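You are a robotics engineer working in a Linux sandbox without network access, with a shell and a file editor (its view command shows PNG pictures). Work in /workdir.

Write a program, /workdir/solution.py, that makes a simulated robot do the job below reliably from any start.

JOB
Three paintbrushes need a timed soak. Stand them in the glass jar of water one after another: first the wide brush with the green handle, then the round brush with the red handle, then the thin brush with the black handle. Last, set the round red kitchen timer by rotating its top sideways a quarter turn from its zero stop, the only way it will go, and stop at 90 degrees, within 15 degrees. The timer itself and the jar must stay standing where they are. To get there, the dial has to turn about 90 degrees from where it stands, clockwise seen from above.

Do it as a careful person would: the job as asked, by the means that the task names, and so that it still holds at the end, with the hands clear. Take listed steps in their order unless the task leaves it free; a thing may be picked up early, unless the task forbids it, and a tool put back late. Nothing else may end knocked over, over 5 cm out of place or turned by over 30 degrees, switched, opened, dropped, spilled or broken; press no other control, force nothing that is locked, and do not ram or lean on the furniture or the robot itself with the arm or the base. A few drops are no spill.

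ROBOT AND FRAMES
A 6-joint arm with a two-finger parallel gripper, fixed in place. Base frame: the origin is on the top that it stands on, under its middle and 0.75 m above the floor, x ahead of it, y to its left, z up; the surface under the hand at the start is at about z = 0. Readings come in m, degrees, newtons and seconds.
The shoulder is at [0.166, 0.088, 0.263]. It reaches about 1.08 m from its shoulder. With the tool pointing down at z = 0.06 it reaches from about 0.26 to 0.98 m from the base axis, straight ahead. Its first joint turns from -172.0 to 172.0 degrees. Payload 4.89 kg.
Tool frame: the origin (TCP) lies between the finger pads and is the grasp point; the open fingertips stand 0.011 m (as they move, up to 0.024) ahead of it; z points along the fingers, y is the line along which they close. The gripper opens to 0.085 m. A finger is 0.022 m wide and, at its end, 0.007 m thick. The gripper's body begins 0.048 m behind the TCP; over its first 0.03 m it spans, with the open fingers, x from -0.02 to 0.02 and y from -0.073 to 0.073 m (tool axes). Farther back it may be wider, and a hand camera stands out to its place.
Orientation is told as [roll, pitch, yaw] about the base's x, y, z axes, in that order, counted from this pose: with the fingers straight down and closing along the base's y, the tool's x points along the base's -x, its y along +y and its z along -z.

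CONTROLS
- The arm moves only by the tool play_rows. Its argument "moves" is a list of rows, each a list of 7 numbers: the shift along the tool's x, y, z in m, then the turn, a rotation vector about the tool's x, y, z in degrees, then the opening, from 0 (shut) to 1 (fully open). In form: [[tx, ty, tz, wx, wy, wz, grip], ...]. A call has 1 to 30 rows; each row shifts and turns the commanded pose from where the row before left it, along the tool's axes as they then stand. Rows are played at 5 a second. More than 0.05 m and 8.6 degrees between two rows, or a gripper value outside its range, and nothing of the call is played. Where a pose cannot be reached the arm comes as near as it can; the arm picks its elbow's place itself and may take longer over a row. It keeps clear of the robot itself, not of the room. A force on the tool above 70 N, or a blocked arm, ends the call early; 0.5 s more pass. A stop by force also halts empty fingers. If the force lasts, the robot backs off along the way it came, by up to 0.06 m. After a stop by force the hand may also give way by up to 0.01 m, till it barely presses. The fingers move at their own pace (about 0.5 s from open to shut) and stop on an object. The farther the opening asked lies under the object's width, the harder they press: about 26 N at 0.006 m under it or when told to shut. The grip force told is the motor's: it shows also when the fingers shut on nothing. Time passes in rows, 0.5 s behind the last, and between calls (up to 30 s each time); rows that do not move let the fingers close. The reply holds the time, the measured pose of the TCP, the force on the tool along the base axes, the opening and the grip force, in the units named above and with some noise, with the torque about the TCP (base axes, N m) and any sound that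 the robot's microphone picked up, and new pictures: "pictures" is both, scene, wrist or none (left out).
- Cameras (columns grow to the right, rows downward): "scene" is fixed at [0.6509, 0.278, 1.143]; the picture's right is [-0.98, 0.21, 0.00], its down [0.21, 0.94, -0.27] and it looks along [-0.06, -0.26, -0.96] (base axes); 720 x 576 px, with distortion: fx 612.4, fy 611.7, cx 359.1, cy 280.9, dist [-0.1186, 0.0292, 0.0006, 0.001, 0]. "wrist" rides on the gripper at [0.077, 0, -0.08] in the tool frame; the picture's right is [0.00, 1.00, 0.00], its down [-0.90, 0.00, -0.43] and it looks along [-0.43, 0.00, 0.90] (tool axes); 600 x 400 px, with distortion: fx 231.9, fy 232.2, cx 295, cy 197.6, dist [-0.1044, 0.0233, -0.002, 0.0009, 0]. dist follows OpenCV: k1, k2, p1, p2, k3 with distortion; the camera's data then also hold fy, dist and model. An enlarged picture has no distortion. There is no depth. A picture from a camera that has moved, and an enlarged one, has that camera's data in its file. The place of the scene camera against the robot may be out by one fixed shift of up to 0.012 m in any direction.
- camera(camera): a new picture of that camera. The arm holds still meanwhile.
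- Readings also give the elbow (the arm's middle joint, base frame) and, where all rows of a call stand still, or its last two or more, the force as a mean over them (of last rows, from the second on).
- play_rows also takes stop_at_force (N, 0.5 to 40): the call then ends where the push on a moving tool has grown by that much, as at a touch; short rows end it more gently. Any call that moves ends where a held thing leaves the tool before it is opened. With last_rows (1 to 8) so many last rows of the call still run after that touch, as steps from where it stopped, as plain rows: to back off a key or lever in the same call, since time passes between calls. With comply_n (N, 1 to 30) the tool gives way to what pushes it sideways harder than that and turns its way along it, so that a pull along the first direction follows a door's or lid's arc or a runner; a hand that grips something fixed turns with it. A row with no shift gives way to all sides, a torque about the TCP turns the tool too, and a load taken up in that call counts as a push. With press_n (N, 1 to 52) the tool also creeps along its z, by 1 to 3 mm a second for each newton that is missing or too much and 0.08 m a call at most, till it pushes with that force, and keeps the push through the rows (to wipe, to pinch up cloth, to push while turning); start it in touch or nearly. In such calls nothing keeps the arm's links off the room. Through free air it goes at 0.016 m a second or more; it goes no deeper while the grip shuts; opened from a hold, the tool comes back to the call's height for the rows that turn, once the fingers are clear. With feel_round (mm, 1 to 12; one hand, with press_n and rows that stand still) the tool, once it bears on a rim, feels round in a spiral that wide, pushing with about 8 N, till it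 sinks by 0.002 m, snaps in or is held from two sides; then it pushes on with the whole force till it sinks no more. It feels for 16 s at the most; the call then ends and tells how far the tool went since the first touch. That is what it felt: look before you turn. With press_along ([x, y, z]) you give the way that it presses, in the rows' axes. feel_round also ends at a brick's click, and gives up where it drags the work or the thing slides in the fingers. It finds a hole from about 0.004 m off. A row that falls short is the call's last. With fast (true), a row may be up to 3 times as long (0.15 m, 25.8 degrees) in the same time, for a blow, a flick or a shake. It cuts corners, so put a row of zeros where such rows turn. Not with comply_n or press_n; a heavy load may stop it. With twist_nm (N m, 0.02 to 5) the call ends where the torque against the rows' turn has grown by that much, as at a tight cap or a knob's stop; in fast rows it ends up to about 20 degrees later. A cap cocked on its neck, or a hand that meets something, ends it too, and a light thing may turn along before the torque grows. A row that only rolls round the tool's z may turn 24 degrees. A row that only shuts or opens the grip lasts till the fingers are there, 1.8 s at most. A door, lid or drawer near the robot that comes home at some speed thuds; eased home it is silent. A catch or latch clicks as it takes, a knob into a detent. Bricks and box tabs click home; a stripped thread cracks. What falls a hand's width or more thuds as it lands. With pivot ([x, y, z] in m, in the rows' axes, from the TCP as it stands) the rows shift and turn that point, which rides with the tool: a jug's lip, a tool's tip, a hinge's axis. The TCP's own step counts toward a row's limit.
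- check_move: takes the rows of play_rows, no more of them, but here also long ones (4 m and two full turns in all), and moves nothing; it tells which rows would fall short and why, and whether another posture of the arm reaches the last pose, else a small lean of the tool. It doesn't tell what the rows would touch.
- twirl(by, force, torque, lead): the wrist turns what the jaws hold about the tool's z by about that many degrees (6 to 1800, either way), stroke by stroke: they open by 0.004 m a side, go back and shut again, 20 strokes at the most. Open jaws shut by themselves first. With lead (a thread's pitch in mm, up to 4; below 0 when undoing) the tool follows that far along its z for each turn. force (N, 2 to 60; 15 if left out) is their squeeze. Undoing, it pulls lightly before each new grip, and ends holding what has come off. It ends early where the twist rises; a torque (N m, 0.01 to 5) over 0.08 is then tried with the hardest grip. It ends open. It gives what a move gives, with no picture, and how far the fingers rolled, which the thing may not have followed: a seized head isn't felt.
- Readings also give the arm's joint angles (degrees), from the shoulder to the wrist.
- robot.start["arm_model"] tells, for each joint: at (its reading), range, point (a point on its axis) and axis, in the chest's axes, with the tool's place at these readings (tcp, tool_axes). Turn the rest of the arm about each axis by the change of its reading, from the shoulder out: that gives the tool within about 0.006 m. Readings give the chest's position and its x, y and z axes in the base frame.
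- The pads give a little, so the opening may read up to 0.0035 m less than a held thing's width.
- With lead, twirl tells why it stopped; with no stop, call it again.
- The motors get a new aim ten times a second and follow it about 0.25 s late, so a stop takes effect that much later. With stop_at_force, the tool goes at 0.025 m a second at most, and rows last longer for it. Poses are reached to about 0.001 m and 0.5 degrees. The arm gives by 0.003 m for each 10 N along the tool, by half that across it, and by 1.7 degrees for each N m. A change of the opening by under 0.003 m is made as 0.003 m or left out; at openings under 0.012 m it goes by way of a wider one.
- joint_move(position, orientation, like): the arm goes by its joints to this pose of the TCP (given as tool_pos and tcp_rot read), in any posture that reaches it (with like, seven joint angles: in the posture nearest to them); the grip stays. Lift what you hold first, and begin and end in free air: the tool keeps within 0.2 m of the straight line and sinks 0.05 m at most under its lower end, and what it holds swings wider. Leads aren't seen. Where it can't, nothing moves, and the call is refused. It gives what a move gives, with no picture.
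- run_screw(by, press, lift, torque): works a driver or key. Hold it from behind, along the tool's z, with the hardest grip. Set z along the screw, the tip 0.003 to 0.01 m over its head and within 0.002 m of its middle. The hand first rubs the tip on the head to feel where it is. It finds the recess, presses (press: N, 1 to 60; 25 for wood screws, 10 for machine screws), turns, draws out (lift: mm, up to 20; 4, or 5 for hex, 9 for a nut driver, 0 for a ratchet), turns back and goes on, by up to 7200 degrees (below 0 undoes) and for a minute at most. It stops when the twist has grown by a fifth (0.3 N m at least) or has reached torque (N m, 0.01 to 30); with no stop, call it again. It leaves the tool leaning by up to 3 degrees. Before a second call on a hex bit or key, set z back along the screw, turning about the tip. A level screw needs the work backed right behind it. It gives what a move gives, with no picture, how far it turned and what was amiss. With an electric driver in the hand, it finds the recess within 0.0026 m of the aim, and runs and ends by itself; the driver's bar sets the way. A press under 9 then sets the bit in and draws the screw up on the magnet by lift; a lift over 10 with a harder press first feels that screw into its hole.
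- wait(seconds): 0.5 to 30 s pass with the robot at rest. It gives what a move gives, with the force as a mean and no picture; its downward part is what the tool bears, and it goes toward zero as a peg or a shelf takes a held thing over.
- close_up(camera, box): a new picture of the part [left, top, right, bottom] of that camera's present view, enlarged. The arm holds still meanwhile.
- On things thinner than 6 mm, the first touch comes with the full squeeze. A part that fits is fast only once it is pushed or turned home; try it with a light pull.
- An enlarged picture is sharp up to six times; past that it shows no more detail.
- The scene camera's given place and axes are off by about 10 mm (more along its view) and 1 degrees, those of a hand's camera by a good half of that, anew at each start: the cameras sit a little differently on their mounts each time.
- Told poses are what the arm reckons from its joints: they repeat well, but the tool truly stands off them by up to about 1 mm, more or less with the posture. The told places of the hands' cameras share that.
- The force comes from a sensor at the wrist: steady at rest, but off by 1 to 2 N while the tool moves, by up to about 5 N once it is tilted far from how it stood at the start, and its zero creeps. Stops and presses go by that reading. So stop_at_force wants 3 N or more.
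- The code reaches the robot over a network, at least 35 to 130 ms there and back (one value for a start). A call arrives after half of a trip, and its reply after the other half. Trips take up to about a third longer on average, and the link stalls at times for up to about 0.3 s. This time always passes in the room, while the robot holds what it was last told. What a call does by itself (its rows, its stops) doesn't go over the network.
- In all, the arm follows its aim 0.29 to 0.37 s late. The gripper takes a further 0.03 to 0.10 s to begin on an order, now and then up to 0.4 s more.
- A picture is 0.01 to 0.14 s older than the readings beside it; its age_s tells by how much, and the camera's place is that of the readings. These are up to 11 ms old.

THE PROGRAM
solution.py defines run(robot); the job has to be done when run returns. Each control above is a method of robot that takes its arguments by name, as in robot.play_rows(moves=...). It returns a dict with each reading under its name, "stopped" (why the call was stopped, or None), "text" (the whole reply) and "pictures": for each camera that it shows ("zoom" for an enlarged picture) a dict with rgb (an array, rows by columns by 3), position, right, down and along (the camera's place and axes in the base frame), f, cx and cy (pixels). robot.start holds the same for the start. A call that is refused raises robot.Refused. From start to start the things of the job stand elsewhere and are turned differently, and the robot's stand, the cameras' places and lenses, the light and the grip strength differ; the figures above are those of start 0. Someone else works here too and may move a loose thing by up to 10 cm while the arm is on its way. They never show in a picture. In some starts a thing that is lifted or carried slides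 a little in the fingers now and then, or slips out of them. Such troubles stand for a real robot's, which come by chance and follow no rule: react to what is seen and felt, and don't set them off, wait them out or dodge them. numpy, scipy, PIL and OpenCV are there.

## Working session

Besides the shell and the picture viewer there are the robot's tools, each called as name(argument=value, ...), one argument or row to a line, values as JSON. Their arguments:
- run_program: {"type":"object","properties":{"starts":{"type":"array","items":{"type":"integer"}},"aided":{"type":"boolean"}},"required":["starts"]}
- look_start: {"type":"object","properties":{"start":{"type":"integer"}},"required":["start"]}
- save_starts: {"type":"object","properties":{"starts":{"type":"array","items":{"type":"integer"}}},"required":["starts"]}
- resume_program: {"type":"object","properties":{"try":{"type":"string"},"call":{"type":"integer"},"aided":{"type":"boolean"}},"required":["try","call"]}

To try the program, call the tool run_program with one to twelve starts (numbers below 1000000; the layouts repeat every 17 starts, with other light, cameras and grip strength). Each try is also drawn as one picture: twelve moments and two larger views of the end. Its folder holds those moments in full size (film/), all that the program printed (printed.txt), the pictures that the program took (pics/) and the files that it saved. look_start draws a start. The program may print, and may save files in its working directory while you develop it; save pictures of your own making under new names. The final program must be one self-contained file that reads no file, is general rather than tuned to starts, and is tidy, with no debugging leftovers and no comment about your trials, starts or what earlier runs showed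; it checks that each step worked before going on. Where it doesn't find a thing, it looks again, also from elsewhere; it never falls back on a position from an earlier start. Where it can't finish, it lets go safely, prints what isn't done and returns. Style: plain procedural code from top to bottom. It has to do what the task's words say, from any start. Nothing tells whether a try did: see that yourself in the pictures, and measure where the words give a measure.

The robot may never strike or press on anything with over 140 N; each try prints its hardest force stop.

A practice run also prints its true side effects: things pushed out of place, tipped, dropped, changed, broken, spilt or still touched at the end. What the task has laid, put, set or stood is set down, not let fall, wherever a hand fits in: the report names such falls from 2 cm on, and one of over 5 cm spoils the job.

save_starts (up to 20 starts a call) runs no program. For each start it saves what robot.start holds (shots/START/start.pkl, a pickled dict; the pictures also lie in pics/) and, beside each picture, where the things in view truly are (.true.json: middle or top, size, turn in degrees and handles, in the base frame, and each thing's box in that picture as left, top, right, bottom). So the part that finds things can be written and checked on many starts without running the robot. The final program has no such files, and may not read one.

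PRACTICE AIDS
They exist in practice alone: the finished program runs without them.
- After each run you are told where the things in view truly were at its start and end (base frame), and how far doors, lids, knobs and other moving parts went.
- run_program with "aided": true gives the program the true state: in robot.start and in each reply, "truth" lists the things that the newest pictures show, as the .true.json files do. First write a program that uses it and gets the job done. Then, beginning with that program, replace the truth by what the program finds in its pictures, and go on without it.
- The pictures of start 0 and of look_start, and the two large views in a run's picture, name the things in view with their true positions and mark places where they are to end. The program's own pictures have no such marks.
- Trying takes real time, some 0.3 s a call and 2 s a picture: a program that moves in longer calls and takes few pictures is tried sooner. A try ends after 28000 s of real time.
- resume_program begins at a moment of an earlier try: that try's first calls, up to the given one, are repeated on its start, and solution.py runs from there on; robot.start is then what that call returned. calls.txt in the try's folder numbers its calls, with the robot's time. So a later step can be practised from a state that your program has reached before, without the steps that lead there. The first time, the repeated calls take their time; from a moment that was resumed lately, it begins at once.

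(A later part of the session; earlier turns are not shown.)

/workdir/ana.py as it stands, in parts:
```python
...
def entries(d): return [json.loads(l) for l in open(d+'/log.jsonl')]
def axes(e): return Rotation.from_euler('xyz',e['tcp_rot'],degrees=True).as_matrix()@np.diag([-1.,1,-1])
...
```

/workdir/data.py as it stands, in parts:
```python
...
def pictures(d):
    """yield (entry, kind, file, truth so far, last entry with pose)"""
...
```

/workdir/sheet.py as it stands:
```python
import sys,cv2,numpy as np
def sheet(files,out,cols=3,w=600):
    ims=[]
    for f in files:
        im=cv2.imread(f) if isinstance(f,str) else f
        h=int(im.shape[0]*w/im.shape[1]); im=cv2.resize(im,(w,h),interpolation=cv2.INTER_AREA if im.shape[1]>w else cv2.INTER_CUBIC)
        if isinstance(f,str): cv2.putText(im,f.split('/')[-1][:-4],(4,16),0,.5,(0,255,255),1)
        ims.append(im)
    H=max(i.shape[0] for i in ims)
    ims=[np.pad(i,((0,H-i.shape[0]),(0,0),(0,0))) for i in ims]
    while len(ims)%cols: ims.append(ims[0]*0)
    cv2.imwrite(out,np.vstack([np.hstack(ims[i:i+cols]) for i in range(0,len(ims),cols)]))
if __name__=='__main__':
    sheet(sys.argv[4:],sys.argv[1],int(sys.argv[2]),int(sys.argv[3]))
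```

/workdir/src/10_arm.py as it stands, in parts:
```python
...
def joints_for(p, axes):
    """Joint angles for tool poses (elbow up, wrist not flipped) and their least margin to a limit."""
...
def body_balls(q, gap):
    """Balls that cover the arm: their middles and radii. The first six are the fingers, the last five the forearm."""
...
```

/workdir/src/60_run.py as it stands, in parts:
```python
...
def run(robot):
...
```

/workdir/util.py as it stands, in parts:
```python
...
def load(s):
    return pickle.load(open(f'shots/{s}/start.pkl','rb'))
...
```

```bash
cd /workdir && cat src/50_timer.py src/60_run.py src/dev_spy.py src/dev_tail.py; cat ana.py; cat build.sh
```

```text
# ---------------------------------------------------------------- timer

OPEN_FOR_TIMER = 0.02
TIMER_PRESS = 13.0      # newtons; the push keeps the timer's loose base from turning with its top
DIAL_GOAL = 91          # it runs back slowly by itself


def read_timer(job, facing):
    """Look at the timer from one side after another until the pointer on its base shows.

    Gives the pointer's azimuth (None if it stays hidden) and, for each azimuth, how well the digits fit a zero there.
    """
    set_gap(job, FULL_GAP)
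    ink, pointer = np.zeros(360), None
    for swing in (0, 90, 180, 270):
        target = job["places"]["timer"] + BAND_FOOT * UP
        if view(job, target, 0.26, facing + swing, sight=34):
            side = timer_side(look(job, "wrist", target, 0.045), job["places"]["timer"])
            if side is not None:
                _, azimuths, ink[azimuths], red = side
                if red.max() > 0.4:
                    pointer = azimuths[round(np.average(np.arange(len(red)), weights=red > 0.7 * red.max()))]
                    break
    digits = np.concatenate([np.arange(-4, 5)] + [number + np.arange(-7, 8) for number in (60, 120, 240, 300)])
    return pointer, (ink[(np.arange(360)[:, None] + digits) % 360] + 0).sum(-1)


def dial_angle(before, now, turned):
    """How far the dial stands from its zero, by readings from before and after the hand has turned by `turned`."""
    zeros, angles = np.meshgrid(np.arange(360), np.arange(-5, round(turned) + 20))
    fit = now[1][(zeros - angles) % 360] - np.abs(angles - turned) / 40
    pointer = before[0] if now[0] is None else now[0]
    fit = fit + before[1][zeros] if pointer is None else np.where(zeros == pointer, fit, -np.inf)
    return angles.flat[fit.argmax()]


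def dial_pose(job, facing, slant):
    """Tool pose with both fingertips on the middle of the timer's top."""
    cos, sin = np.cos(np.radians(slant)), np.sin(np.radians(slant))
    axes = frame(cos * heading(facing) + sin * UP, sin * heading(facing) - cos * UP)
    touch = np.array([-np.sign(slant) * FINGER_HALF, 0, FINGER_END])
    return job["places"]["timer"] + TIMER_HEIGHT * UP - axes @ touch, axes


def ranked_strokes(job, angle):
    """Strokes that turn the dial clockwise by the angle or an even part of it, best first: (facings, slant)."""
    now = joints_for(job["p"], job["axes"])[0]
    found = []
    for parts, slant, first in itertools.product((1, 2, 3), (0, 15, 25, 35, 45), np.arange(0, 360, 10.0)):
        facings = first - np.linspace(0, angle / parts, int(abs(angle) / parts / 5) + 2)
        p, axes = dial_pose(job, facings, slant)
        q = joints_for(p, axes)[0]
        cost = pose_cost(job, p, axes, OPEN_FOR_TIMER, ("timer",)) + pose_cost(job, p + 0.04 * UP, axes, OPEN_FOR_TIMER)
        if np.isfinite(cost).all() and np.abs(np.diff(q, axis=0)).max() < 25:
            found.append((cost.max() + slant / 8 + 2 * parts + np.abs(q[0] - now).max() / 150, facings, slant))
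    return [stroke[1:] for stroke in sorted(found, key=lambda f: f[0])]


def twist_dial(job, angle):
    """Press the fingertips on the timer's top and twist it clockwise; gives the angle that the hand went through."""
    set_gap(job, OPEN_FOR_TIMER)
    for facings, slant in ranked_strokes(job, angle)[:25]:
        stroke = list(zip(*dial_pose(job, facings, slant)))
        p, axes = stroke[0]
        if travel(job, (p + 0.04 * UP, axes), stroke[:1] + stroke[1::3] + stroke[-1:]):
            break
    else:
        raise Trouble("the timer is out of reach")
    (seen,), score = finds(look(job, "wrist"), "timer", job["places"]["timer"], 0.12, 2)[0]
    if score > 0.7 and norm((seen - job["places"]["timer"])[:2]) > 0.007:
        look_down_at(job, "timer", 0.25)
        return 0.0
    move(job, [(p + 0.014 * UP, axes)], 0.015)
    move(job, [(p - 0.006 * UP, axes)], 0.003, stop_at_force=3)
    if abs(job["p"][2] - p[2]) > 0.005:     # the fingertips haven't met the flat of the top
        shift(job, 0.04 * UP, 0.01)
        look_down_at(job, "timer", 0.25)
        return 0.0
    press = dict(press_n=TIMER_PRESS, press_along=[float(v) for v in axes.T @ -UP])
    play(job, still_rows(job, 6), **press)
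    before = azimuth(job["axes"][:, 1])
    play(job, rows_through(stroke[0], stroke[1:], job["gap"]) + still_rows(job, 2), **press)
    turned = (before - azimuth(job["axes"][:, 1]) + 180) % 360 - 180
    shift(job, 0.04 * UP, 0.01)
    return turned


def set_timer(job):
    """Turn the dial until it is read to stand a quarter turn from its zero."""
    look_down_at(job, "timer", 0.25)
    look_down_at(job, "timer", 0.25, azimuth(job["axes"][:, 0]) + 90)
    before = read_timer(job, azimuth(job["axes"][:, 0]))
    angle = 0.0
    for _ in range(3):
        for _ in range(6):
            if abs(DIAL_GOAL - angle) > 5:
                angle += twist_dial(job, DIAL_GOAL + 2 - angle)
        angle = dial_angle(before, read_timer(job, before[0] or 0), angle)
        if abs(DIAL_GOAL - angle) <= 7:
            return
    raise Trouble(f"the dial stands at about {angle:.0f} degrees")


# ---------------------------------------------------------------- the job

def new_job(robot):
    """All that is known while working: the hand's state, the cameras, and where the things are."""
    cells = level_grid(np.zeros(3), REACH, MAP_STEP).shape[:2]
    job = {"robot": robot, "gap": FULL_GAP, "held": None, "lying": {}, "standing": {}, "places": {},
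           "offset": {"scene": np.zeros(3), "wrist": np.zeros(3)}, "cameras": dict(robot.start["pictures"]),
           "bare": np.zeros(cells, bool), "bare around": np.zeros(cells)}
    note(job, robot.start)
    wrist = job["cameras"]["wrist"]
    job["cameras"]["wrist"] = dict(wrist, position=(wrist["position"] - job["p"]) @ job["axes"],
                                   **{axis: wrist[axis] @ job["axes"] for axis in CAMERA_AXES})
    return job


def stop_safely(job, colour):
    """Set down what is still held, and take the hand up."""
    if holds_brush(job):
        try:
            lay_down(job, colour)
        except Trouble:
            shift(job, -job["p"][2] * UP, 0.004, stop_at_force=3)
            let_go(job)
    shift(job, max(0.25 - job["p"][2], 0) * UP, stop_at_force=10)


def run(robot):
    job = new_job(robot)
    colour, timer_set = None, False
    try:
        survey(job)
        for _ in range(6):
            waiting = [colour for colour in ORDER if colour not in job["standing"]]
            if waiting:
                colour = waiting[0]
                soak(job, colour)
            elif not timer_set:
                set_timer(job)
                timer_set = True
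                look_into_jar(job, ORDER)
    except (Trouble, robot.Refused) as trouble:
        print(f"Stopped: {trouble}.")
        stop_safely(job, colour)
    undone = [f"the {TITLE[colour]} is not in the jar" for colour in ORDER if colour not in job["standing"]]
    undone += [] if timer_set else ["the timer is not set"]
    print("Not done: " + "; ".join(undone) + "." if undone else "Done: three brushes soak and the timer is set.")


# ================= dev logger
import json,sys
NAME={'green':'wide brush','red':'round brush','black':'liner brush'}
KEEP=set(NAME.values())|{'rinse jar','dial','kitchen timer'}
TR={}
LOG=open('log.jsonl','w')
def log(*a): print(json.dumps({'msg':' '.join(str(x) for x in a)}),file=LOG,flush=True)
class Spy:
    def __init__(s,r): s.r=r;s.start=r.start;s.Refused=r.Refused;s.n=0;s.rec('start',{},r.start)
    def rec(s,name,k,rep):
        tr={t['name']:t for t in rep.get('truth',[]) if t['name'] in KEEP};TR.update(tr)
        f=sys._getframe(2);stack=[]
        while f and f.f_code.co_name!='<module>':
            stack.append(f.f_code.co_name);f=f.f_back
        e={'n':s.n,'call':name,'stack':stack,'rows':len(k.get('moves',[])),'args':{a:b for a,b in k.items() if a!='moves'},'truth':tr,'pics':list(rep.get('pictures',{}))}
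        e.update({a:b for a,b in rep.items() if a in('clock','tool_pos','tcp_rot','contact_force','moment','finger_gap','finger_force','stopped','joint angles')})
        known=('clock','tool_pos','tcp_rot','contact_force','moment','finger_','joint','elbow','chest','mean force','every row')
        e['text']=' | '.join(l for l in rep.get('text','').split('\n') if not l.startswith(known))
        print(json.dumps(e,default=lambda o:o.tolist()),file=LOG,flush=True)
    def __getattr__(s,name):
        def f(**k):
            rep=getattr(s.r,name)(**k);s.n+=1;s.rec(name,k,rep);return rep
        return f
def _wrap(name,fmt):
    f=globals()[name]
    def g(*a,**k):
        r=f(*a,**k)
        try: log(name,fmt(a,r))
        except Exception as e: log(name,'logerr',e)
        return r
    globals()[name]=g
_r=lambda v,k=1000:np.round(np.array(v,float)*k).astype(int).tolist()
def _true_ends(c):
    t=TR[NAME[c]];L=BRUSH_LENGTH[c];m=np.array(t['centre']);s=np.clip((t['foot_top_z'][1]-t['foot_top_z'][0]-2*BRUSH_RADIUS[c]*.9)/L,0,1)
    if s<.1:s=0
    u=heading(t['yaw'])*np.sqrt(1-s*s)-UP*s
    return np.array([m+u*L/2,m-u*L/2])
def _err(job,n):
    if n in ORDER: return _r(norm(job['lying'][n]-_true_ends(n)).max()) if n in job['lying'] and NAME[n] in TR else None
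    k={'jar':'rinse jar','timer':'dial'}[n]
    return _r(norm((job['places'][n]-TR[k]['centre'])[:2])) if n in job['places'] and k in TR else None
_wrap('search',lambda a,r:(a[1],a[2],r,_err(a[0],a[1])))
_wrap('finds',lambda a,r:(a[1],[_r(s,100) for _,s in r[:4]]))
_wrap('locate',lambda a,r:(a[1],r))
_wrap('calibrate',lambda a,r:(_r(a[0]['offset']['wrist']),_r(a[0]['offset']['scene']),_err(a[0],'jar')))
_wrap('look_down_at',lambda a,r:(a[1],_err(a[0],a[1])))
_wrap('hover_over_brush',lambda a,r:(a[1],r and (_r(r[0][0]),r[0][1:],r[1]),_err(a[0],a[1])))
_wrap('pick_up',lambda a,r:(a[1],_r(a[0]['reply']['finger_gap'],10000)/10))
_wrap('lay_down',lambda a,r:a[1])
_wrap('held_brush',lambda a,r:(a[1],_r(r[1],100),'tip',_r(r[0][0]-a[4][0])[::2],'miderr',_r(r[0].mean(0)-(TR[NAME[a[1]]]['centre']-a[2])@a[3])[::2] if NAME[a[1]] in TR else ''))
_wrap('standing_brush',lambda a,r:(a[1],_r(r[1],100),_r(norm(r[0]+at_height(TR['rinse jar']['centre'],0)-_true_ends(a[1]))) if NAME[a[1]] in TR else ''))
_wrap('ranked_entries',lambda a,r:(len(a[2]),len(r)))
_wrap('timer_side',lambda a,r:r and (_r(r[3].max(),100),_r(norm((r[0]-TR['dial']['centre'])[:2]),10000)/10 if 'dial' in TR else ''))
_wrap('read_timer',lambda a,r:(r[0],int(r[1].argmax()),_r(r[1].max(),1)))
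_wrap('dial_angle',lambda a,r:(int(r),_r(a[2],1),TR.get('dial',{}).get('now')))
_wrap('twist_dial',lambda a,r:_r(r,1))
_run=run
def run(robot): _run(Spy(robot))
import json,sys,glob,numpy as np
from scipy.spatial.transform import Rotation
def entries(d): return [json.loads(l) for l in open(d+'/log.jsonl')]
def axes(e): return Rotation.from_euler('xyz',e['tcp_rot'],degrees=True).as_matrix()@np.diag([-1.,1,-1])
def summary(d):
    E=entries(d);last={};out=[];held=None;nchk=0
    for e in E:
        if 'msg' in e:
            m=e['msg'].replace('np.float64','')
            out.append(m[:60] if not m.startswith('depth') else 'd%.1f'%(1000*float(m.split()[1])) if 'None' not in m else '');continue
        if e['call']=='check_move':
            nchk+=bool(e['text']);continue
        e['text']=' | '.join(x for x in e['text'].split(' | ') if not x.startswith('stops so far'))
        if e['text'] and 'changed by as much' not in e['text'] and e['call']=='play_rows': out.append(f"[{e['n']} {e['stack'][2:4]} {e['text'][:90]}]")
        if 'tool_pos' not in e: continue
        for n,t in e['truth'].items():
            c=np.array(t['centre']);ih=(c-e['tool_pos'])@axes(e)
            if n in last:
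                c0,ih0,g0=last[n]
                closed=g0<.015 and e['finger_gap']<.015 and np.linalg.norm(ih0)<.1 and 'brush' in n and abs(ih0[1])<.006
                if closed and np.linalg.norm(ih-ih0)>.004: out.append(f"<{e['n']} {e['stack'][2]} SLIP {n[:5]} {np.round(ih0*1000).astype(int).tolist()}>{np.round(ih*1000).astype(int).tolist()} z{c[2]} g{e['finger_gap']} f{e['finger_force']}>")
                elif g0>=.015 and np.linalg.norm(c-c0)>.008 and n!='dial': out.append(f"<{e['n']} {e['stack'][2:4]} MOVED {n[:5]} {np.round((c-c0)*1000).astype(int).tolist()} dist {np.linalg.norm(ih):.2f}>")
            last[n]=(c,ih,e['finger_gap'])
    print(d[5:],'rej',nchk,';'.join(out).replace(', ',',').replace('picked ','').replace("'",''))
if __name__=='__main__':
    for d in sys.argv[1:]: summary(d.rstrip('/'))
#!/bin/sh
cd /workdir
if [ "$1" = final ]; then cat src/[0-9]*.py > solution.py; else cat src/[0-9]*.py src/dev_spy.py src/dev_tail.py > solution.py; fi
python3 -m py_compile solution.py
```

```bash
cd /workdir && sed -i "s/out.append(m\[:60\] if not m.startswith('depth').*continue/out.append(m[:110]);continue/" ana.py && grep -n "m\[:110\]" ana.py && ./build.sh && echo ok
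```

```text
10:            out.append(m[:110]);continue
ok
```

run_program(
  starts=[2],
  aided=true,
)

```text
start 2: the program ran to its end; ended at 660 s after 352 calls; force stops 0; side effects: spilled 6 ml or g; gesso pump was pressed out of turn; something was spilt; picture: runs/014_start2/film.png
truly, at the start (base frame, m): wide brush middle [0.396, 0.514, 0.006], turned -123.0 degrees; rinse jar middle [0.313, 0.186, 0.046], turned 90.0 degrees; round brush middle [0.759, 0.672, 0.004], turned 87.0 degrees; liner brush middle [0.642, 0.446, 0.002], turned 62.0 degrees; dial middle [0.206, 0.244, 0.048], turned to 0.0 degrees (shut 0.0, open 355.0); kitchen timer middle [0.206, 0.244, 0.017], turned 43.0 degrees
truly, at the end (base frame, m): wide brush middle [0.329, 0.176, 0.082], turned 153.0 degrees; rinse jar middle [0.313, 0.186, 0.046], turned 90.0 degrees; round brush middle [0.357, 0.275, 0.004], turned 126.0 degrees; liner brush middle [0.642, 0.446, 0.002], turned 62.0 degrees; dial middle [0.206, 0.244, 0.048], turned to 0.0 degrees (shut 0.0, open 355.0); wheel head middle [0.463, 0.131, 0.039], turned to -0.1 degrees (shut 0.0, open 360.0); kitchen timer middle [0.206, 0.244, 0.017], turned 43.0 degrees; half-done ring painting middle [0.286, 0.018, 0.002], turned -141.0 degrees; black-tipped pen cap middle [0.568, 0.065, 0.005], turned 39.0 degrees; practice canvas board middle [0.594, 0.262, 0.002], turned -131.0 degrees; spoilt index card middle [0.245, -0.109, 0.001], its own corners [[0.174, -0.088, 0.0], [0.26, -0.181, 0.0], [0.316, -0.129, 0.0], [0.229, -0.037, 0.001]], 100% lying open; sponge middle [0.552, -0.028, 0.016]; black-tipped pen middle [0.61, 0.102, 0.005], turned 40.0 degrees
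truly, parts that move: dial turns from 0 (shut) to 355 (open) degrees: 0 at the start, 0 to 0 on the way, 0 at the end; wheel head turns from 0 (shut) to 360 (open) degrees: -0 at the start, -0.1 to -0 on the way, -0.1 at the end; tool drawer slides from 0 (shut) to 300 (open) mm: 0 at the start, 0 to 0 on the way, 0 at the end; pen drawer slides from 0 (shut) to 300 (open) mm: 0 at the start, 0 to 0 on the way, 0 at the end; dryer drawer slides from 0 (shut) to 205 (open) mm: -0 at the start, -0 to -0 on the way, -0 at the end; gesso pump slides from 0 (shut) to 13 (open) mm: -0 at the start, -0 to 13 on the way, -0 at the end; mixer cup slides from 0 (shut) to 4 (open) mm: -0 at the start, -0 to -0 on the way, -0 at the end; dryer dial turns from 0 (shut) to 180 (open) degrees: 0 at the start, 0 to 0 on the way, 0 at the end
Stopped: the round red brush could not be stood in the jar.
Not done: the round red brush is not in the jar; the thin black brush is not in the jar; the timer is not set.
```

```bash
cd /workdir && python3 ana.py runs/014_start2
```

```text
014_start2 rej 3 finds (jar,[46,14,11,11]);finds (jar,[45,45,12]);search (jar,scene,True,5);finds (timer,[86,35,33,32]);finds (timer,[95,95]);search (timer,scene,True,6);finds (green,[51,18,17,10]);finds (green,[86]);search (green,scene,True,9);finds (red,[40,24,13,13]);finds (red,[80]);search (red,scene,True,6);finds (black,[17,13,10,9]);finds (black,[21,20]);finds (black,[76]);search (black,scene,True,4);finds (jar,[69,69,10]);look_down_at (jar,7);finds (jar,[71,71,10]);look_down_at (jar,6);finds (jar,[69,69,13]);look_down_at (jar,7);calibrate ([-5,-5,4],[-3,-4,0],0);finds (timer,[96,96,96]);look_down_at (timer,1);finds (green,[76]);hover_over_brush (green,(138,(30,1),True),1);pick_up (green,8.8);finds (jar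,[53,12,9]);look_down_at (jar,1);held_brush (green,42,tip,[-1,4],miderr,[0,3]);ranked_entries (0,8);held_brush (green,43,tip,[1,3],miderr,[1,3]);finds (jar,[68,68,12]);look_down_at (jar,2);finds (jar,[70,70,13]);look_down_at (jar,1);standing_brush (green,44,[2,3]);finds (red,[68,2,1,0]);hover_over_brush (red,(128,(30,1),True),2);[65 [pick_up,g] the forearm leant on something,up to 28 N];[66 [pick_up,g] the forearm leant on something,up to 30 N];[67 [pick_up,g] the forearm leant on something,up to 30 N];[68 [pick_up,g] the forearm leant on something,up to 12 N | stopped in row 3: the held thing left the too];<68 pick_up SLIP round [29,1,49]>[27,2,78] z0.004 g0.0 f31.5>;pick_up (red,0.0);finds (red,[22,16,12,12]);finds (red,[28,15]);finds (red,[29]);finds (red,[28,6]);finds (red,[17,11]);search (red,scene,False,None);finds (red,[39,24,13,13]);finds (red,[77]);search (red,scene,True,5);locate (red,True);finds (red,[68,1,1,1]);hover_over_brush (red,(128,(30,1),True),2);[86 [pick_up,g] the forearm leant on something,up to 9 N];[87 [pick_up,g] the forearm leant on something,up to 10 N];[88 [pick_up,g] the forearm leant on something,up to 10 N];pick_up (red,6.3);finds (jar,[55,55,15]);look_down_at (jar,1);held_brush (red,60,tip,[1,3],miderr,[0,2]);ranked_entries (0,8);held_brush (red,33,tip,[-7,21],miderr,[0,9]);ranked_entries (0,8);held_brush (red,37,tip,[1,9],miderr,[4,15]);ranked_entries (0,8);held_brush (red,35,tip,[-3,4],miderr,[3,17]);ranked_entries (0,8);held_brush (red,36,tip,[-1,-1],miderr,[2,17]);<106 stand_in_jar SLIP round [32,1,45]>[36,1,36] z0.116 g0.0063 f40.1>;[110 [let_go,stand_in_jar] heard: thud];finds (jar,[70,70,12]);look_down_at (jar,2);finds (jar,[69,69,11]);look_down_at (jar,1);standing_brush (red,2,[160,182]);standing_brush (green,49,[1,2]);finds (jar,[67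,67,14]);look_down_at (jar,1);standing_brush (red,2,[179,175]);standing_brush (green,43,[1,1]);finds (jar,[71,71,12]);look_down_at (jar,1);standing_brush (red,2,[184,175]);standing_brush (green,46,[1,2]);finds (red,[38,25,15,12]);finds (red,[69]);search (red,scene,True,3);locate (red,True);finds (red,[75,7,3,3]);hover_over_brush (red,(80,(0,1),False),2);pick_up (red,8.4);held_brush (red,66,tip,[0,-4],miderr,[-2,2]);lay_down red;finds (red,[69,4,2,2]);hover_over_brush (red,(128,(30,1),True),1);pick_up (red,6.3);finds (jar,[55,55,13]);look_down_at (jar,2);held_brush (red,54,tip,[0,5],miderr,[0,3]);ranked_entries (0,8);held_brush (red,42,tip,[-4,34],miderr,[7,22]);ranked_entries (0,8);held_brush (red,57,tip,[-2,9],miderr,[9,28]);ranked_entries (0,8);held_brush (red,54,tip,[0,1],miderr,[9,29]);<170 stand_in_jar SLIP round [35,1,45]>[37,2,41] z0.126 g0.0063 f15.7>;[174 [let_go,stand_in_jar] heard: thud];<175 [shift,let_go] MOVED round [27,11,0] dist 0.28>;finds (jar,[70,70,13]);look_down_at (jar,2);finds (jar,[68,68,12]);look_down_at (jar,1);standing_brush (red,2,[227,201]);standing_brush (green,50,[1,3]);finds (jar,[68,68,12]);look_down_at (jar,1);standing_brush (red,2,[256,195]);standing_brush (green,43,[1,2]);finds (jar,[71,71,10]);look_down_at (jar,1);standing_brush (red,2,[255,195]);standing_brush (green,45,[1,1]);finds (red,[45,25,12,10]);finds (red,[80]);search (red,scene,True,3);locate (red,True);finds (red,[70,27,3,1]);hover_over_brush (red,(128,(30,1),True),1);pick_up (red,6.3);finds (jar,[59,59,20]);look_down_at (jar,2);held_brush (red,68,tip,[-1,10],miderr,[1,5]);ranked_entries (0,8);held_brush (red,50,tip,[-4,33],miderr,[8,25]);ranked_entries (0,8);held_brush (red,56,tip,[0,1],miderr,[8,25]);<214 stand_in_jar SLIP round [33,0,45]>[36,1,39] z0.119 g0.0063 f40.5>;finds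 (jar,[70,70,14]);look_down_at (jar,2);finds (jar,[68,68,13]);look_down_at (jar,1);standing_brush (red,2,[137,177]);standing_brush (green,49,[0,1]);finds (jar,[66,66,12]);look_down_at (jar,1);standing_brush (red,1,[160,173]);standing_brush (green,42,[0,1]);finds (jar,[72,72,11]);look_down_at (jar,2);standing_brush (red,2,[160,166]);standing_brush (green,44,[1,1]);finds (red,[38,25,15,12]);finds (red,[62]);search (red,scene,True,3);locate (red,True);finds (red,[75,7,3,1]);hover_over_brush (red,(60,(0,1),False),1);pick_up (red,8.4);held_brush (red,66,tip,[-1,-2],miderr,[-1,2]);lay_down red;finds (red,[66,2,2,1]);hover_over_brush (red,(128,(30,1),True),1);pick_up (red,6.3);finds (jar,[56,56,15]);look_down_at (jar,2);held_brush (red,52,tip,[-3,22],miderr,[2,11]);ranked_entries (0,8);held_brush (red,51,tip,[0,15],miderr,[7,21]);ranked_entries (0,8);held_brush (red,54,tip,[-2,10],miderr,[9,27]);ranked_entries (0,8);held_brush (red,52,tip,[-1,7],miderr,[10,32]);ranked_entries (0,8);held_brush (red,52,tip,[0,2],miderr,[11,34]);<282 stand_in_jar SLIP round [34,1,45]>[36,1,41] z0.128 g0.0063 f39.6>;<287 [shift,let_go] MOVED round [26,7,0] dist 0.28>;finds (jar,[71,71,12]);look_down_at (jar,2);finds (jar,[68,68,13]);look_down_at (jar,1);standing_brush (red,2,[226,197]);standing_brush (green,47,[4,4]);finds (jar,[67,67,13]);look_down_at (jar,1);standing_brush (red,1,[251,182]);standing_brush (green,43,[1,2]);finds (jar,[71,71,12]);look_down_at (jar,2);standing_brush (red,2,[252,185]);standing_brush (green,46,[0,1]);finds (red,[39,24,11,11]);finds (red,[71]);search (red,scene,True,2);locate (red,True);finds (red,[66,13,3,2]);hover_over_brush (red,(128,(20,1),True),2);pick_up (red,6.3);finds (jar,[57,17,14]);look_down_at (jar,2);held_brush (red,71,tip,[-2,15],miderr,[1,6]);ranked_entries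 (0,8);held_brush (red,38,tip,[-4,7],miderr,[-1,9]);ranked_entries (0,8);held_brush (red,38,tip,[2,27],miderr,[9,25]);ranked_entries (0,8);held_brush (red,40,tip,[0,0],miderr,[9,25]);[333 [let_go,stand_in_jar] heard: thud];finds (jar,[69,69,12]);look_down_at (jar,2);finds (jar,[68,68,13]);look_down_at (jar,1);standing_brush (red,2,[143,179]);standing_brush (green,48,[1,3]);finds (jar,[67,67,12]);look_down_at (jar,1);standing_brush (red,1,[166,170]);standing_brush (green,41,[1,1]);finds (jar,[71,71,13]);look_down_at (jar,1);standing_brush (red,2,[167,167]);standing_brush (green,45,[1,1])
```

View /workdir/runs/014_start2/film.png

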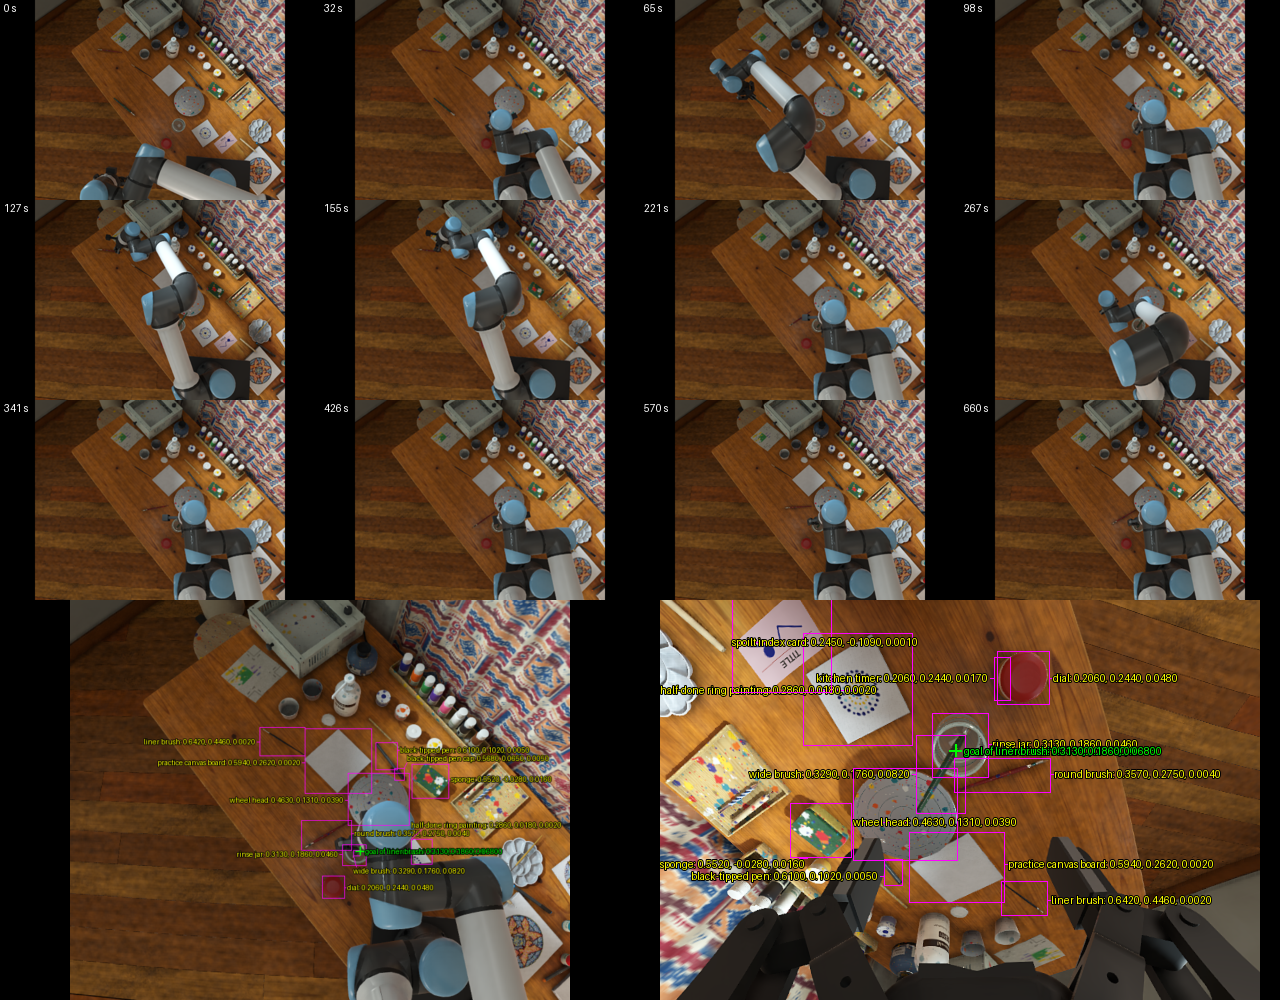

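```bash
cd /workdir && cat show.py data.py lib.py util.py | head -80; python3 show.py runs/014_start2 58 70; python3 show.py runs/014_start2 94 112; ls runs/014_start2/pics | head -100 | tr '\n' ' '
```

```text
import sys
from ana import *
d=sys.argv[1];a,b=int(sys.argv[2]),int(sys.argv[3]);nm=sys.argv[4] if len(sys.argv)>4 else 'zzz'
for e in entries(d):
    if 'n' in e and a<=e['n']<=b:
        if 'tool_pos' not in e: 
            if e['call']=='check_move' and e['text']: print(e['n'],e['text'][:150])
            continue
        ex=''
        for n,t in e['truth'].items():
            if n.startswith(nm): ex+=f" ih{np.round((np.array(t['centre'])-e['tool_pos'])@axes(e)*1000).astype(int).tolist()} y{t.get('yaw')} t{t.get('tilt')} {t.get('foot_top_z')}"
        print(str((e['n'],[s for s in e['stack'] if s not in('play','move')][0],e['rows'],e['clock'],e['tool_pos'],e['tcp_rot'],'F',e['contact_force'],e['finger_gap'],e['finger_force'],(e['stopped'] or '')[11:48],ex)).replace(', ',',').replace("'",''))
"""dev: pictures of a run with the truth known at that time"""
import json,glob,os,numpy as np,cv2
from util import *
from ana import entries,axes
NAME={'green':'wide brush','red':'round brush','black':'liner brush'}
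LEN={'green':.185,'red':.175,'black':.175};RAD={'green':.006,'red':.0045,'black':.0025}
def ends(t,c):
    L=LEN[c];m=np.array(t['centre']);s=np.clip((t['foot_top_z'][1]-t['foot_top_z'][0]-2*RAD[c]*.9)/L,0,1)
    if s<.1:s=0
    a=np.radians(t['yaw']);u=np.array([np.cos(a),np.sin(a),0])*np.sqrt(1-s*s)-np.array([0,0,s])
    return m+u*L/2,m-u*L/2
def pictures(d):
    """yield (entry, kind, file, truth so far, last entry with pose)"""
    files=sorted(glob.glob(d+'/pics/*.png'));i=0;T={};pose=None
    for e in entries(d):
        if 'n' not in e: continue
        T=dict(T,**e['truth'])
        if 'tool_pos' in e: pose=e
        for k in sorted(e['pics']):
            yield e,k,files[i],T,pose
            i+=1
import glob
exec(''.join(open(f).read() for f in sorted(glob.glob('/workdir/src/[0-9]*.py'))))
import pickle,json,cv2,numpy as np
def load(s):
    return pickle.load(open(f'shots/{s}/start.pkl','rb'))
def truth(s):
    T={}
    for c in('wrist','scene'):
        for t in json.load(open(f'shots/{s}/pics/000_{c}.true.json'))['things']: T[t['name']]=t
    return T
def loadpic(f):
    c=json.load(open(f[:-4]+'.json'))
    for k in('position','right','down','along','dist'):
        if k in c:c[k]=np.array(c[k],float)
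    c['rgb']=cv2.imread(f)[:,:,::-1].copy();return c
def proj(c,P):
    P=np.asarray(P,float);q=(P-c['position'])@np.array([c['right'],c['down'],c['along']]).T
    x,y=q[...,0]/q[...,2],q[...,1]/q[...,2]
    k1,k2,p1,p2,k3=c.get('dist',np.zeros(5));r=x*x+y*y;s=1+k1*r+k2*r*r+k3*r**3
    return np.stack([c['f']*(x*s+2*p1*x*y+p2*(r+2*x*x))+c['cx'],c.get('fy',c['f'])*(y*s+p1*(r+2*y*y)+2*p2*x*y)+c['cy']],-1)
def ortho(c,x0,x1,y0,y1,res,z=0):
    X,Y=np.meshgrid(np.arange(x0,x1,res),np.arange(y1,y0,-res))
    uv=proj(c,np.stack([X,Y,0*X+z],-1)).astype(np.float32)
    return cv2.remap(c['rgb'],uv[...,0],uv[...,1],cv2.INTER_LINEAR)
(59,set_gap,3,107.3,[0.3136,0.1857,0.3009],[0.0,0.1,30.2],F,[-0.3,-0.5,-0.7],0.056,0.0,,)
(61,travel,30,114.3,[0.7497,0.5945,0.1218],[1.0,29.6,-91.7],F,[-0.2,0.4,0.0],0.056,0.1,,)
(62,travel,2,115.4,[0.755,0.5996,0.1005],[-0.2,30.0,-93.9],F,[-0.3,0.5,-0.3],0.056,0.1,,)
(64,pick_up,4,119.1,[0.7554,0.6125,0.0566],[0.3,30.0,-92.1],F,[-0.4,0.2,0.2],0.036,0.0,,)
(65,pick_up,14,122.6,[0.7571,0.6226,0.0295],[0.4,30.3,-92.5],F,[0.1,0.4,0.1],0.036,0.1,,)
(66,set_gap,3,124.1,[0.7582,0.6229,0.0302],[0.4,30.5,-92.4],F,[0.2,0.2,-0.2],0.0161,0.1,,)
(67,set_gap,3,125.6,[0.7574,0.6223,0.0317],[0.5,30.4,-92.2],F,[0.1,2.1,10.1],0.0,30.9,,)
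(68,pick_up,6,126.8,[0.7559,0.6104,0.058],[-0.1,29.9,-92.7],F,[-0.2,0.6,-0.7],0.0,31.5,row 3: the held thing left the tool; ,)
(94,travel,20,179.5,[0.3453,0.2012,0.3123],[-5.5,-50.2,-41.2],F,[-0.6,0.1,0.8],0.0063,40.1,,)
(97,travel,5,182.1,[0.3472,0.1995,0.3208],[-4.6,-41.3,-41.8],F,[0.4,-0.4,0.9],0.0063,40.1,,)
(100,travel,2,184.1,[0.3495,0.1984,0.3294],[-4.4,-38.6,-41.9],F,[-0.3,-0.3,0.1],0.0063,39.7,,)
(103,travel,2,185.9,[0.3508,0.1985,0.3295],[-4.5,-36.4,-42.4],F,[-0.3,-0.1,0.5],0.0063,40.0,,)
(105,stand_in_jar,4,187.9,[0.3422,0.2005,0.2812],[-4.2,-36.2,-42.6],F,[-0.1,-0.6,1.2],0.0063,39.7,,)
(106,stand_in_jar,30,194.6,[0.3242,0.2097,0.1664],[-4.0,-36.6,-42.8],F,[-0.1,0.7,1.4],0.0063,40.1,,)
(107,stand_in_jar,2,195.7,[0.3229,0.2097,0.1622],[-4.1,-36.6,-42.7],F,[0.5,0.5,1.3],0.0063,39.9,,)
(109,shift,2,196.9,[0.323,0.2097,0.1632],[-4.2,-36.7,-42.6],F,[0.3,0.1,0.9],0.0063,39.9,,)
(110,set_gap,3,198.5,[0.323,0.2097,0.1631],[-4.2,-36.7,-42.6],F,[0.3,0.0,1.2],0.028,0.1,,)
(111,shift,6,200.4,[0.3031,0.234,0.2314],[-4.2,-36.7,-42.6],F,[0.0,-0.8,0.1],0.028,0.0,,)
(112,shift,4,201.9,[0.3028,0.2341,0.2914],[-4.2,-36.7,-42.6],F,[-0.4,0.0,0.1],0.028,0.0,,)
000_scene.json 000_scene.png 000_wrist.json 000_wrist.png 001_zoom.json 001_zoom.png 002_zoom.json 002_zoom.png 003_zoom.json 003_zoom.png 005_zoom.json 005_zoom.png 006_zoom.json 006_zoom.png 008_zoom.json 008_zoom.png 018_zoom.json 018_zoom.png 022_zoom.json 022_zoom.png 027_zoom.json 027_zoom.png 028_scene.json 028_scene.png 031_zoom.json 031_zoom.png 032_scene.json 032_scene.png 037_wrist.json 037_wrist.png 047_zoom.json 047_zoom.png 048_wrist.json 048_wrist.png 052_wrist.json 052_wrist.png 057_wrist.json 057_wrist.png 067_zoom.json 067_zoom.png 071_zoom.json 071_zoom.png 077_wrist.json 077_wrist.png 084_scene.json 084_scene.png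 085_zoom.json 085_zoom.png 086_zoom.json 086_zoom.png 087_zoom.json 087_zoom.png 088_zoom.json 088_zoom.png 095_scene.json 095_scene.png 096_zoom.json 096_zoom.png 101_wrist.json 101_wrist.png 111_zoom.json 111_zoom.png 112_wrist.json 112_wrist.png 115_wrist.json 115_wrist.png 118_wrist.json 118_wrist.png 122_wrist.json 122_wrist.png 125_wrist.json 125_wrist.png 130_wrist.json 130_wrist.png 139_zoom.json 139_zoom.png 142_zoom.json 142_zoom.png 147_zoom.json 147_zoom.png 152_zoom.json 152_zoom.png 153_scene.json 153_scene.png 154_zoom.json 154_zoom.png 158_wrist.json 158_wrist.png 167_wrist.json 167_wrist.png 177_wrist.json 177_wrist.png 186_zoom.json 186_zoom.png 187_wrist.json 187_wrist.png 191_wrist.json 191_wrist.png 194_wrist.json 194_wrist.png 
```

```bash
cd /workdir; python3 -c "
import json
t=json.load(open('shots/2/pics/000_scene.true.json')) if __import__('os').path.exists('shots/2/pics/000_scene.true.json') else None
print(type(t))
for x in (t if isinstance(t,list) else t.get('things',t)): print(x)
" | cut -c1-220
```

```text
<class 'dict'>
{'name': 'wide brush', 'centre': [0.396, 0.514, 0.006], 'size': [0.185, 0.012, 0.012], 'yaw': -123.0, 'tilt': 2, 'foot_top_z': [-0.003, 0.014], 'box': [226, 281, 292, 335]}
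{'name': 'rinse jar', 'centre': [0.313, 0.186, 0.046], 'size': [0.076, 0.076, 0.092], 'yaw': 90.0, 'tilt': 0, 'foot_top_z': [0.0, 0.092], 'box': [392, 341, 433, 382]}
{'name': 'round brush', 'centre': [0.759, 0.672, 0.004], 'size': [0.175, 0.009, 0.009], 'yaw': 87.0, 'tilt': 1, 'foot_top_z': [-0.002, 0.011], 'box': [177, 139, 250, 153]}
{'name': 'liner brush', 'centre': [0.642, 0.446, 0.002], 'size': [0.175, 0.005, 0.005], 'yaw': 62.0, 'tilt': 1, 'foot_top_z': [-0.001, 0.006], 'box': [273, 183, 338, 224]}
{'name': 'dial', 'centre': [0.206, 0.244, 0.048], 'moves': 'turns', 'axis': [0.0, 0.0, -1.0], 'pivot': [0.206, 0.244, 0.039], 'now': 0.0, 'shut_open': [0.0, 355.0], 'box': [363, 397, 395, 429]}
{'name': 'kitchen timer', 'centre': [0.206, 0.244, 0.017], 'size': [0.062, 0.062, 0.034], 'yaw': 43.0, 'tilt': 0, 'foot_top_z': [0.0, 0.035]}
```

```bash
cd /workdir && cat > tmp/t_held2.py <<'EOF'
import sys;sys.path.insert(0,'/workdir')
from lib import *
import data,util
from ana import axes as AX
d='runs/014_start2'
ims=[]
for e,k,f,T,pose in data.pictures(d):
    if 'look_at_held' in e['stack'] and 90<e['n']<175 and 'stand_in_jar' in e['stack']:
        print(e['n'],f,pose['tool_pos'],pose['tcp_rot'],(np.array(T['round brush']['centre'])-pose['tool_pos'])@AX(pose))
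        ims.append(f)
import subprocess
subprocess.run(['python3','sheet.py','tmp/h.png','2','700',*ims[:6]])
EOF
python3 tmp/t_held2.py
python3 - <<'EOF'
import sys;sys.path.insert(0,'/workdir')
import os;os.chdir('/workdir')
from lib import *
from ana import *
for e in entries('runs/014_start2'):
    if e.get('n') in(62,64,65,86,87) and 'tool_pos' in e:
        q,m=joints_for(np.array(e['tool_pos']),axes(e));print(e['n'],e['joint angles'],q.round(1))
        mid,r=body_balls(q,.036);print(np.c_[mid,r][-10:].round(3))
EOF
```

```text
92 runs/014_start2/pics/112_wrist.png [0.3125, 0.1861, 0.302] [0.1, 0.0, -134.8] [0.03280807 0.00046199 0.04400087]
95 runs/014_start2/pics/115_wrist.png [0.3453, 0.2012, 0.3123] [-5.5, -50.2, -41.2] [0.03209705 0.00019977 0.04493061]
98 runs/014_start2/pics/118_wrist.png [0.3472, 0.1995, 0.3208] [-4.6, -41.3, -41.8] [ 3.19051799e-02 -3.20106171e-05  4.50620513e-02]
101 runs/014_start2/pics/122_wrist.png [0.3495, 0.1984, 0.3294] [-4.4, -38.6, -41.9] [0.03249754 0.00125787 0.04498108]
104 runs/014_start2/pics/125_wrist.png [0.3508, 0.1985, 0.3295] [-4.5, -36.4, -42.4] [0.03205436 0.00040789 0.04418248]
159 runs/014_start2/pics/187_wrist.png [0.3117, 0.1854, 0.3022] [0.1, 0.0, 75.0] [0.03477247 0.00064603 0.0452012 ]
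162 runs/014_start2/pics/191_wrist.png [0.346, 0.1976, 0.3177] [-5.3, -49.1, -41.0] [0.03576839 0.00089032 0.04541893]
165 runs/014_start2/pics/194_wrist.png [0.3501, 0.1939, 0.3395] [-4.5, -36.9, -42.4] [0.03473974 0.00078459 0.04589994]
168 runs/014_start2/pics/197_wrist.png [0.3523, 0.1939, 0.3455] [-4.2, -34.4, -42.6] [0.03515312 0.00051161 0.04570281]
62 [25.6, 63.0, 0.0, 53.1, 131.9, 64.1, 123.2] [ 25.6  63.1  53.1 131.8  64.1 123.1]
[[0.704 0.458 0.297 0.047]
 [0.661 0.437 0.283 0.047]
 [0.635 0.425 0.275 0.047]
 [0.691 0.375 0.283 0.047]
 [0.727 0.298 0.283 0.047]
 [0.719 0.316 0.283 0.047]
 [0.665 0.29  0.312 0.047]
 [0.608 0.263 0.343 0.047]
 [0.544 0.233 0.378 0.047]
 [0.465 0.194 0.421 0.047]]
64 [26.4, 67.9, 0.0, 50.2, 133.8, 64.1, 122.2] [ 26.4  67.9  50.1 133.6  64.1 122.2]
[[0.707 0.47  0.253 0.047]
 [0.663 0.449 0.239 0.047]
 [0.638 0.436 0.231 0.047]
 [0.694 0.387 0.239 0.047]
 [0.732 0.311 0.239 0.047]
 [0.723 0.329 0.239 0.047]
 [0.67  0.303 0.27  0.047]
 [0.614 0.275 0.303 0.047]
 [0.552 0.244 0.34  0.047]
 [0.475 0.206 0.386 0.047]]
65 [26.9, 71.4, 0.0, 47.4, 135.0, 64.1, 123.3] [ 26.9  71.3  47.5 135.2  64.1 123.3]
[[0.707 0.479 0.224 0.047]
 [0.665 0.457 0.21  0.047]
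 [0.639 0.444 0.202 0.047]
 [0.696 0.396 0.21  0.047]
 [0.734 0.32  0.21  0.047]
 [0.725 0.338 0.21  0.047]
 [0.673 0.311 0.242 0.047]
 [0.618 0.283 0.276 0.047]
 [0.557 0.252 0.314 0.047]
 [0.48  0.213 0.361 0.047]]
86 [26.7, 72.0, 0.0, 46.5, 134.1, 63.8, 122.0] [ 26.7  72.   46.5 134.2  63.8 122. ]
[[0.712 0.478 0.221 0.047]
 [0.669 0.456 0.208 0.047]
 [0.643 0.443 0.2   0.047]
 [0.7   0.395 0.208 0.047]
 [0.738 0.319 0.208 0.047]
 [0.729 0.337 0.208 0.047]
 [0.677 0.31  0.24  0.047]
 [0.621 0.282 0.273 0.047]
 [0.56  0.251 0.31  0.047]
 [0.483 0.213 0.357 0.047]]
87 [26.7, 71.8, 0.0, 46.9, 134.5, 63.8, 122.0] [ 26.7  71.8  46.8 134.4  63.8 121.9]
[[0.711 0.478 0.222 0.047]
 [0.668 0.456 0.208 0.047]
 [0.642 0.443 0.2   0.047]
 [0.699 0.394 0.208 0.047]
 [0.737 0.319 0.208 0.047]
 [0.728 0.336 0.208 0.047]
 [0.676 0.31  0.24  0.047]
 [0.62  0.282 0.274 0.047]
 [0.559 0.251 0.311 0.047]
 [0.482 0.213 0.358 0.047]]
```

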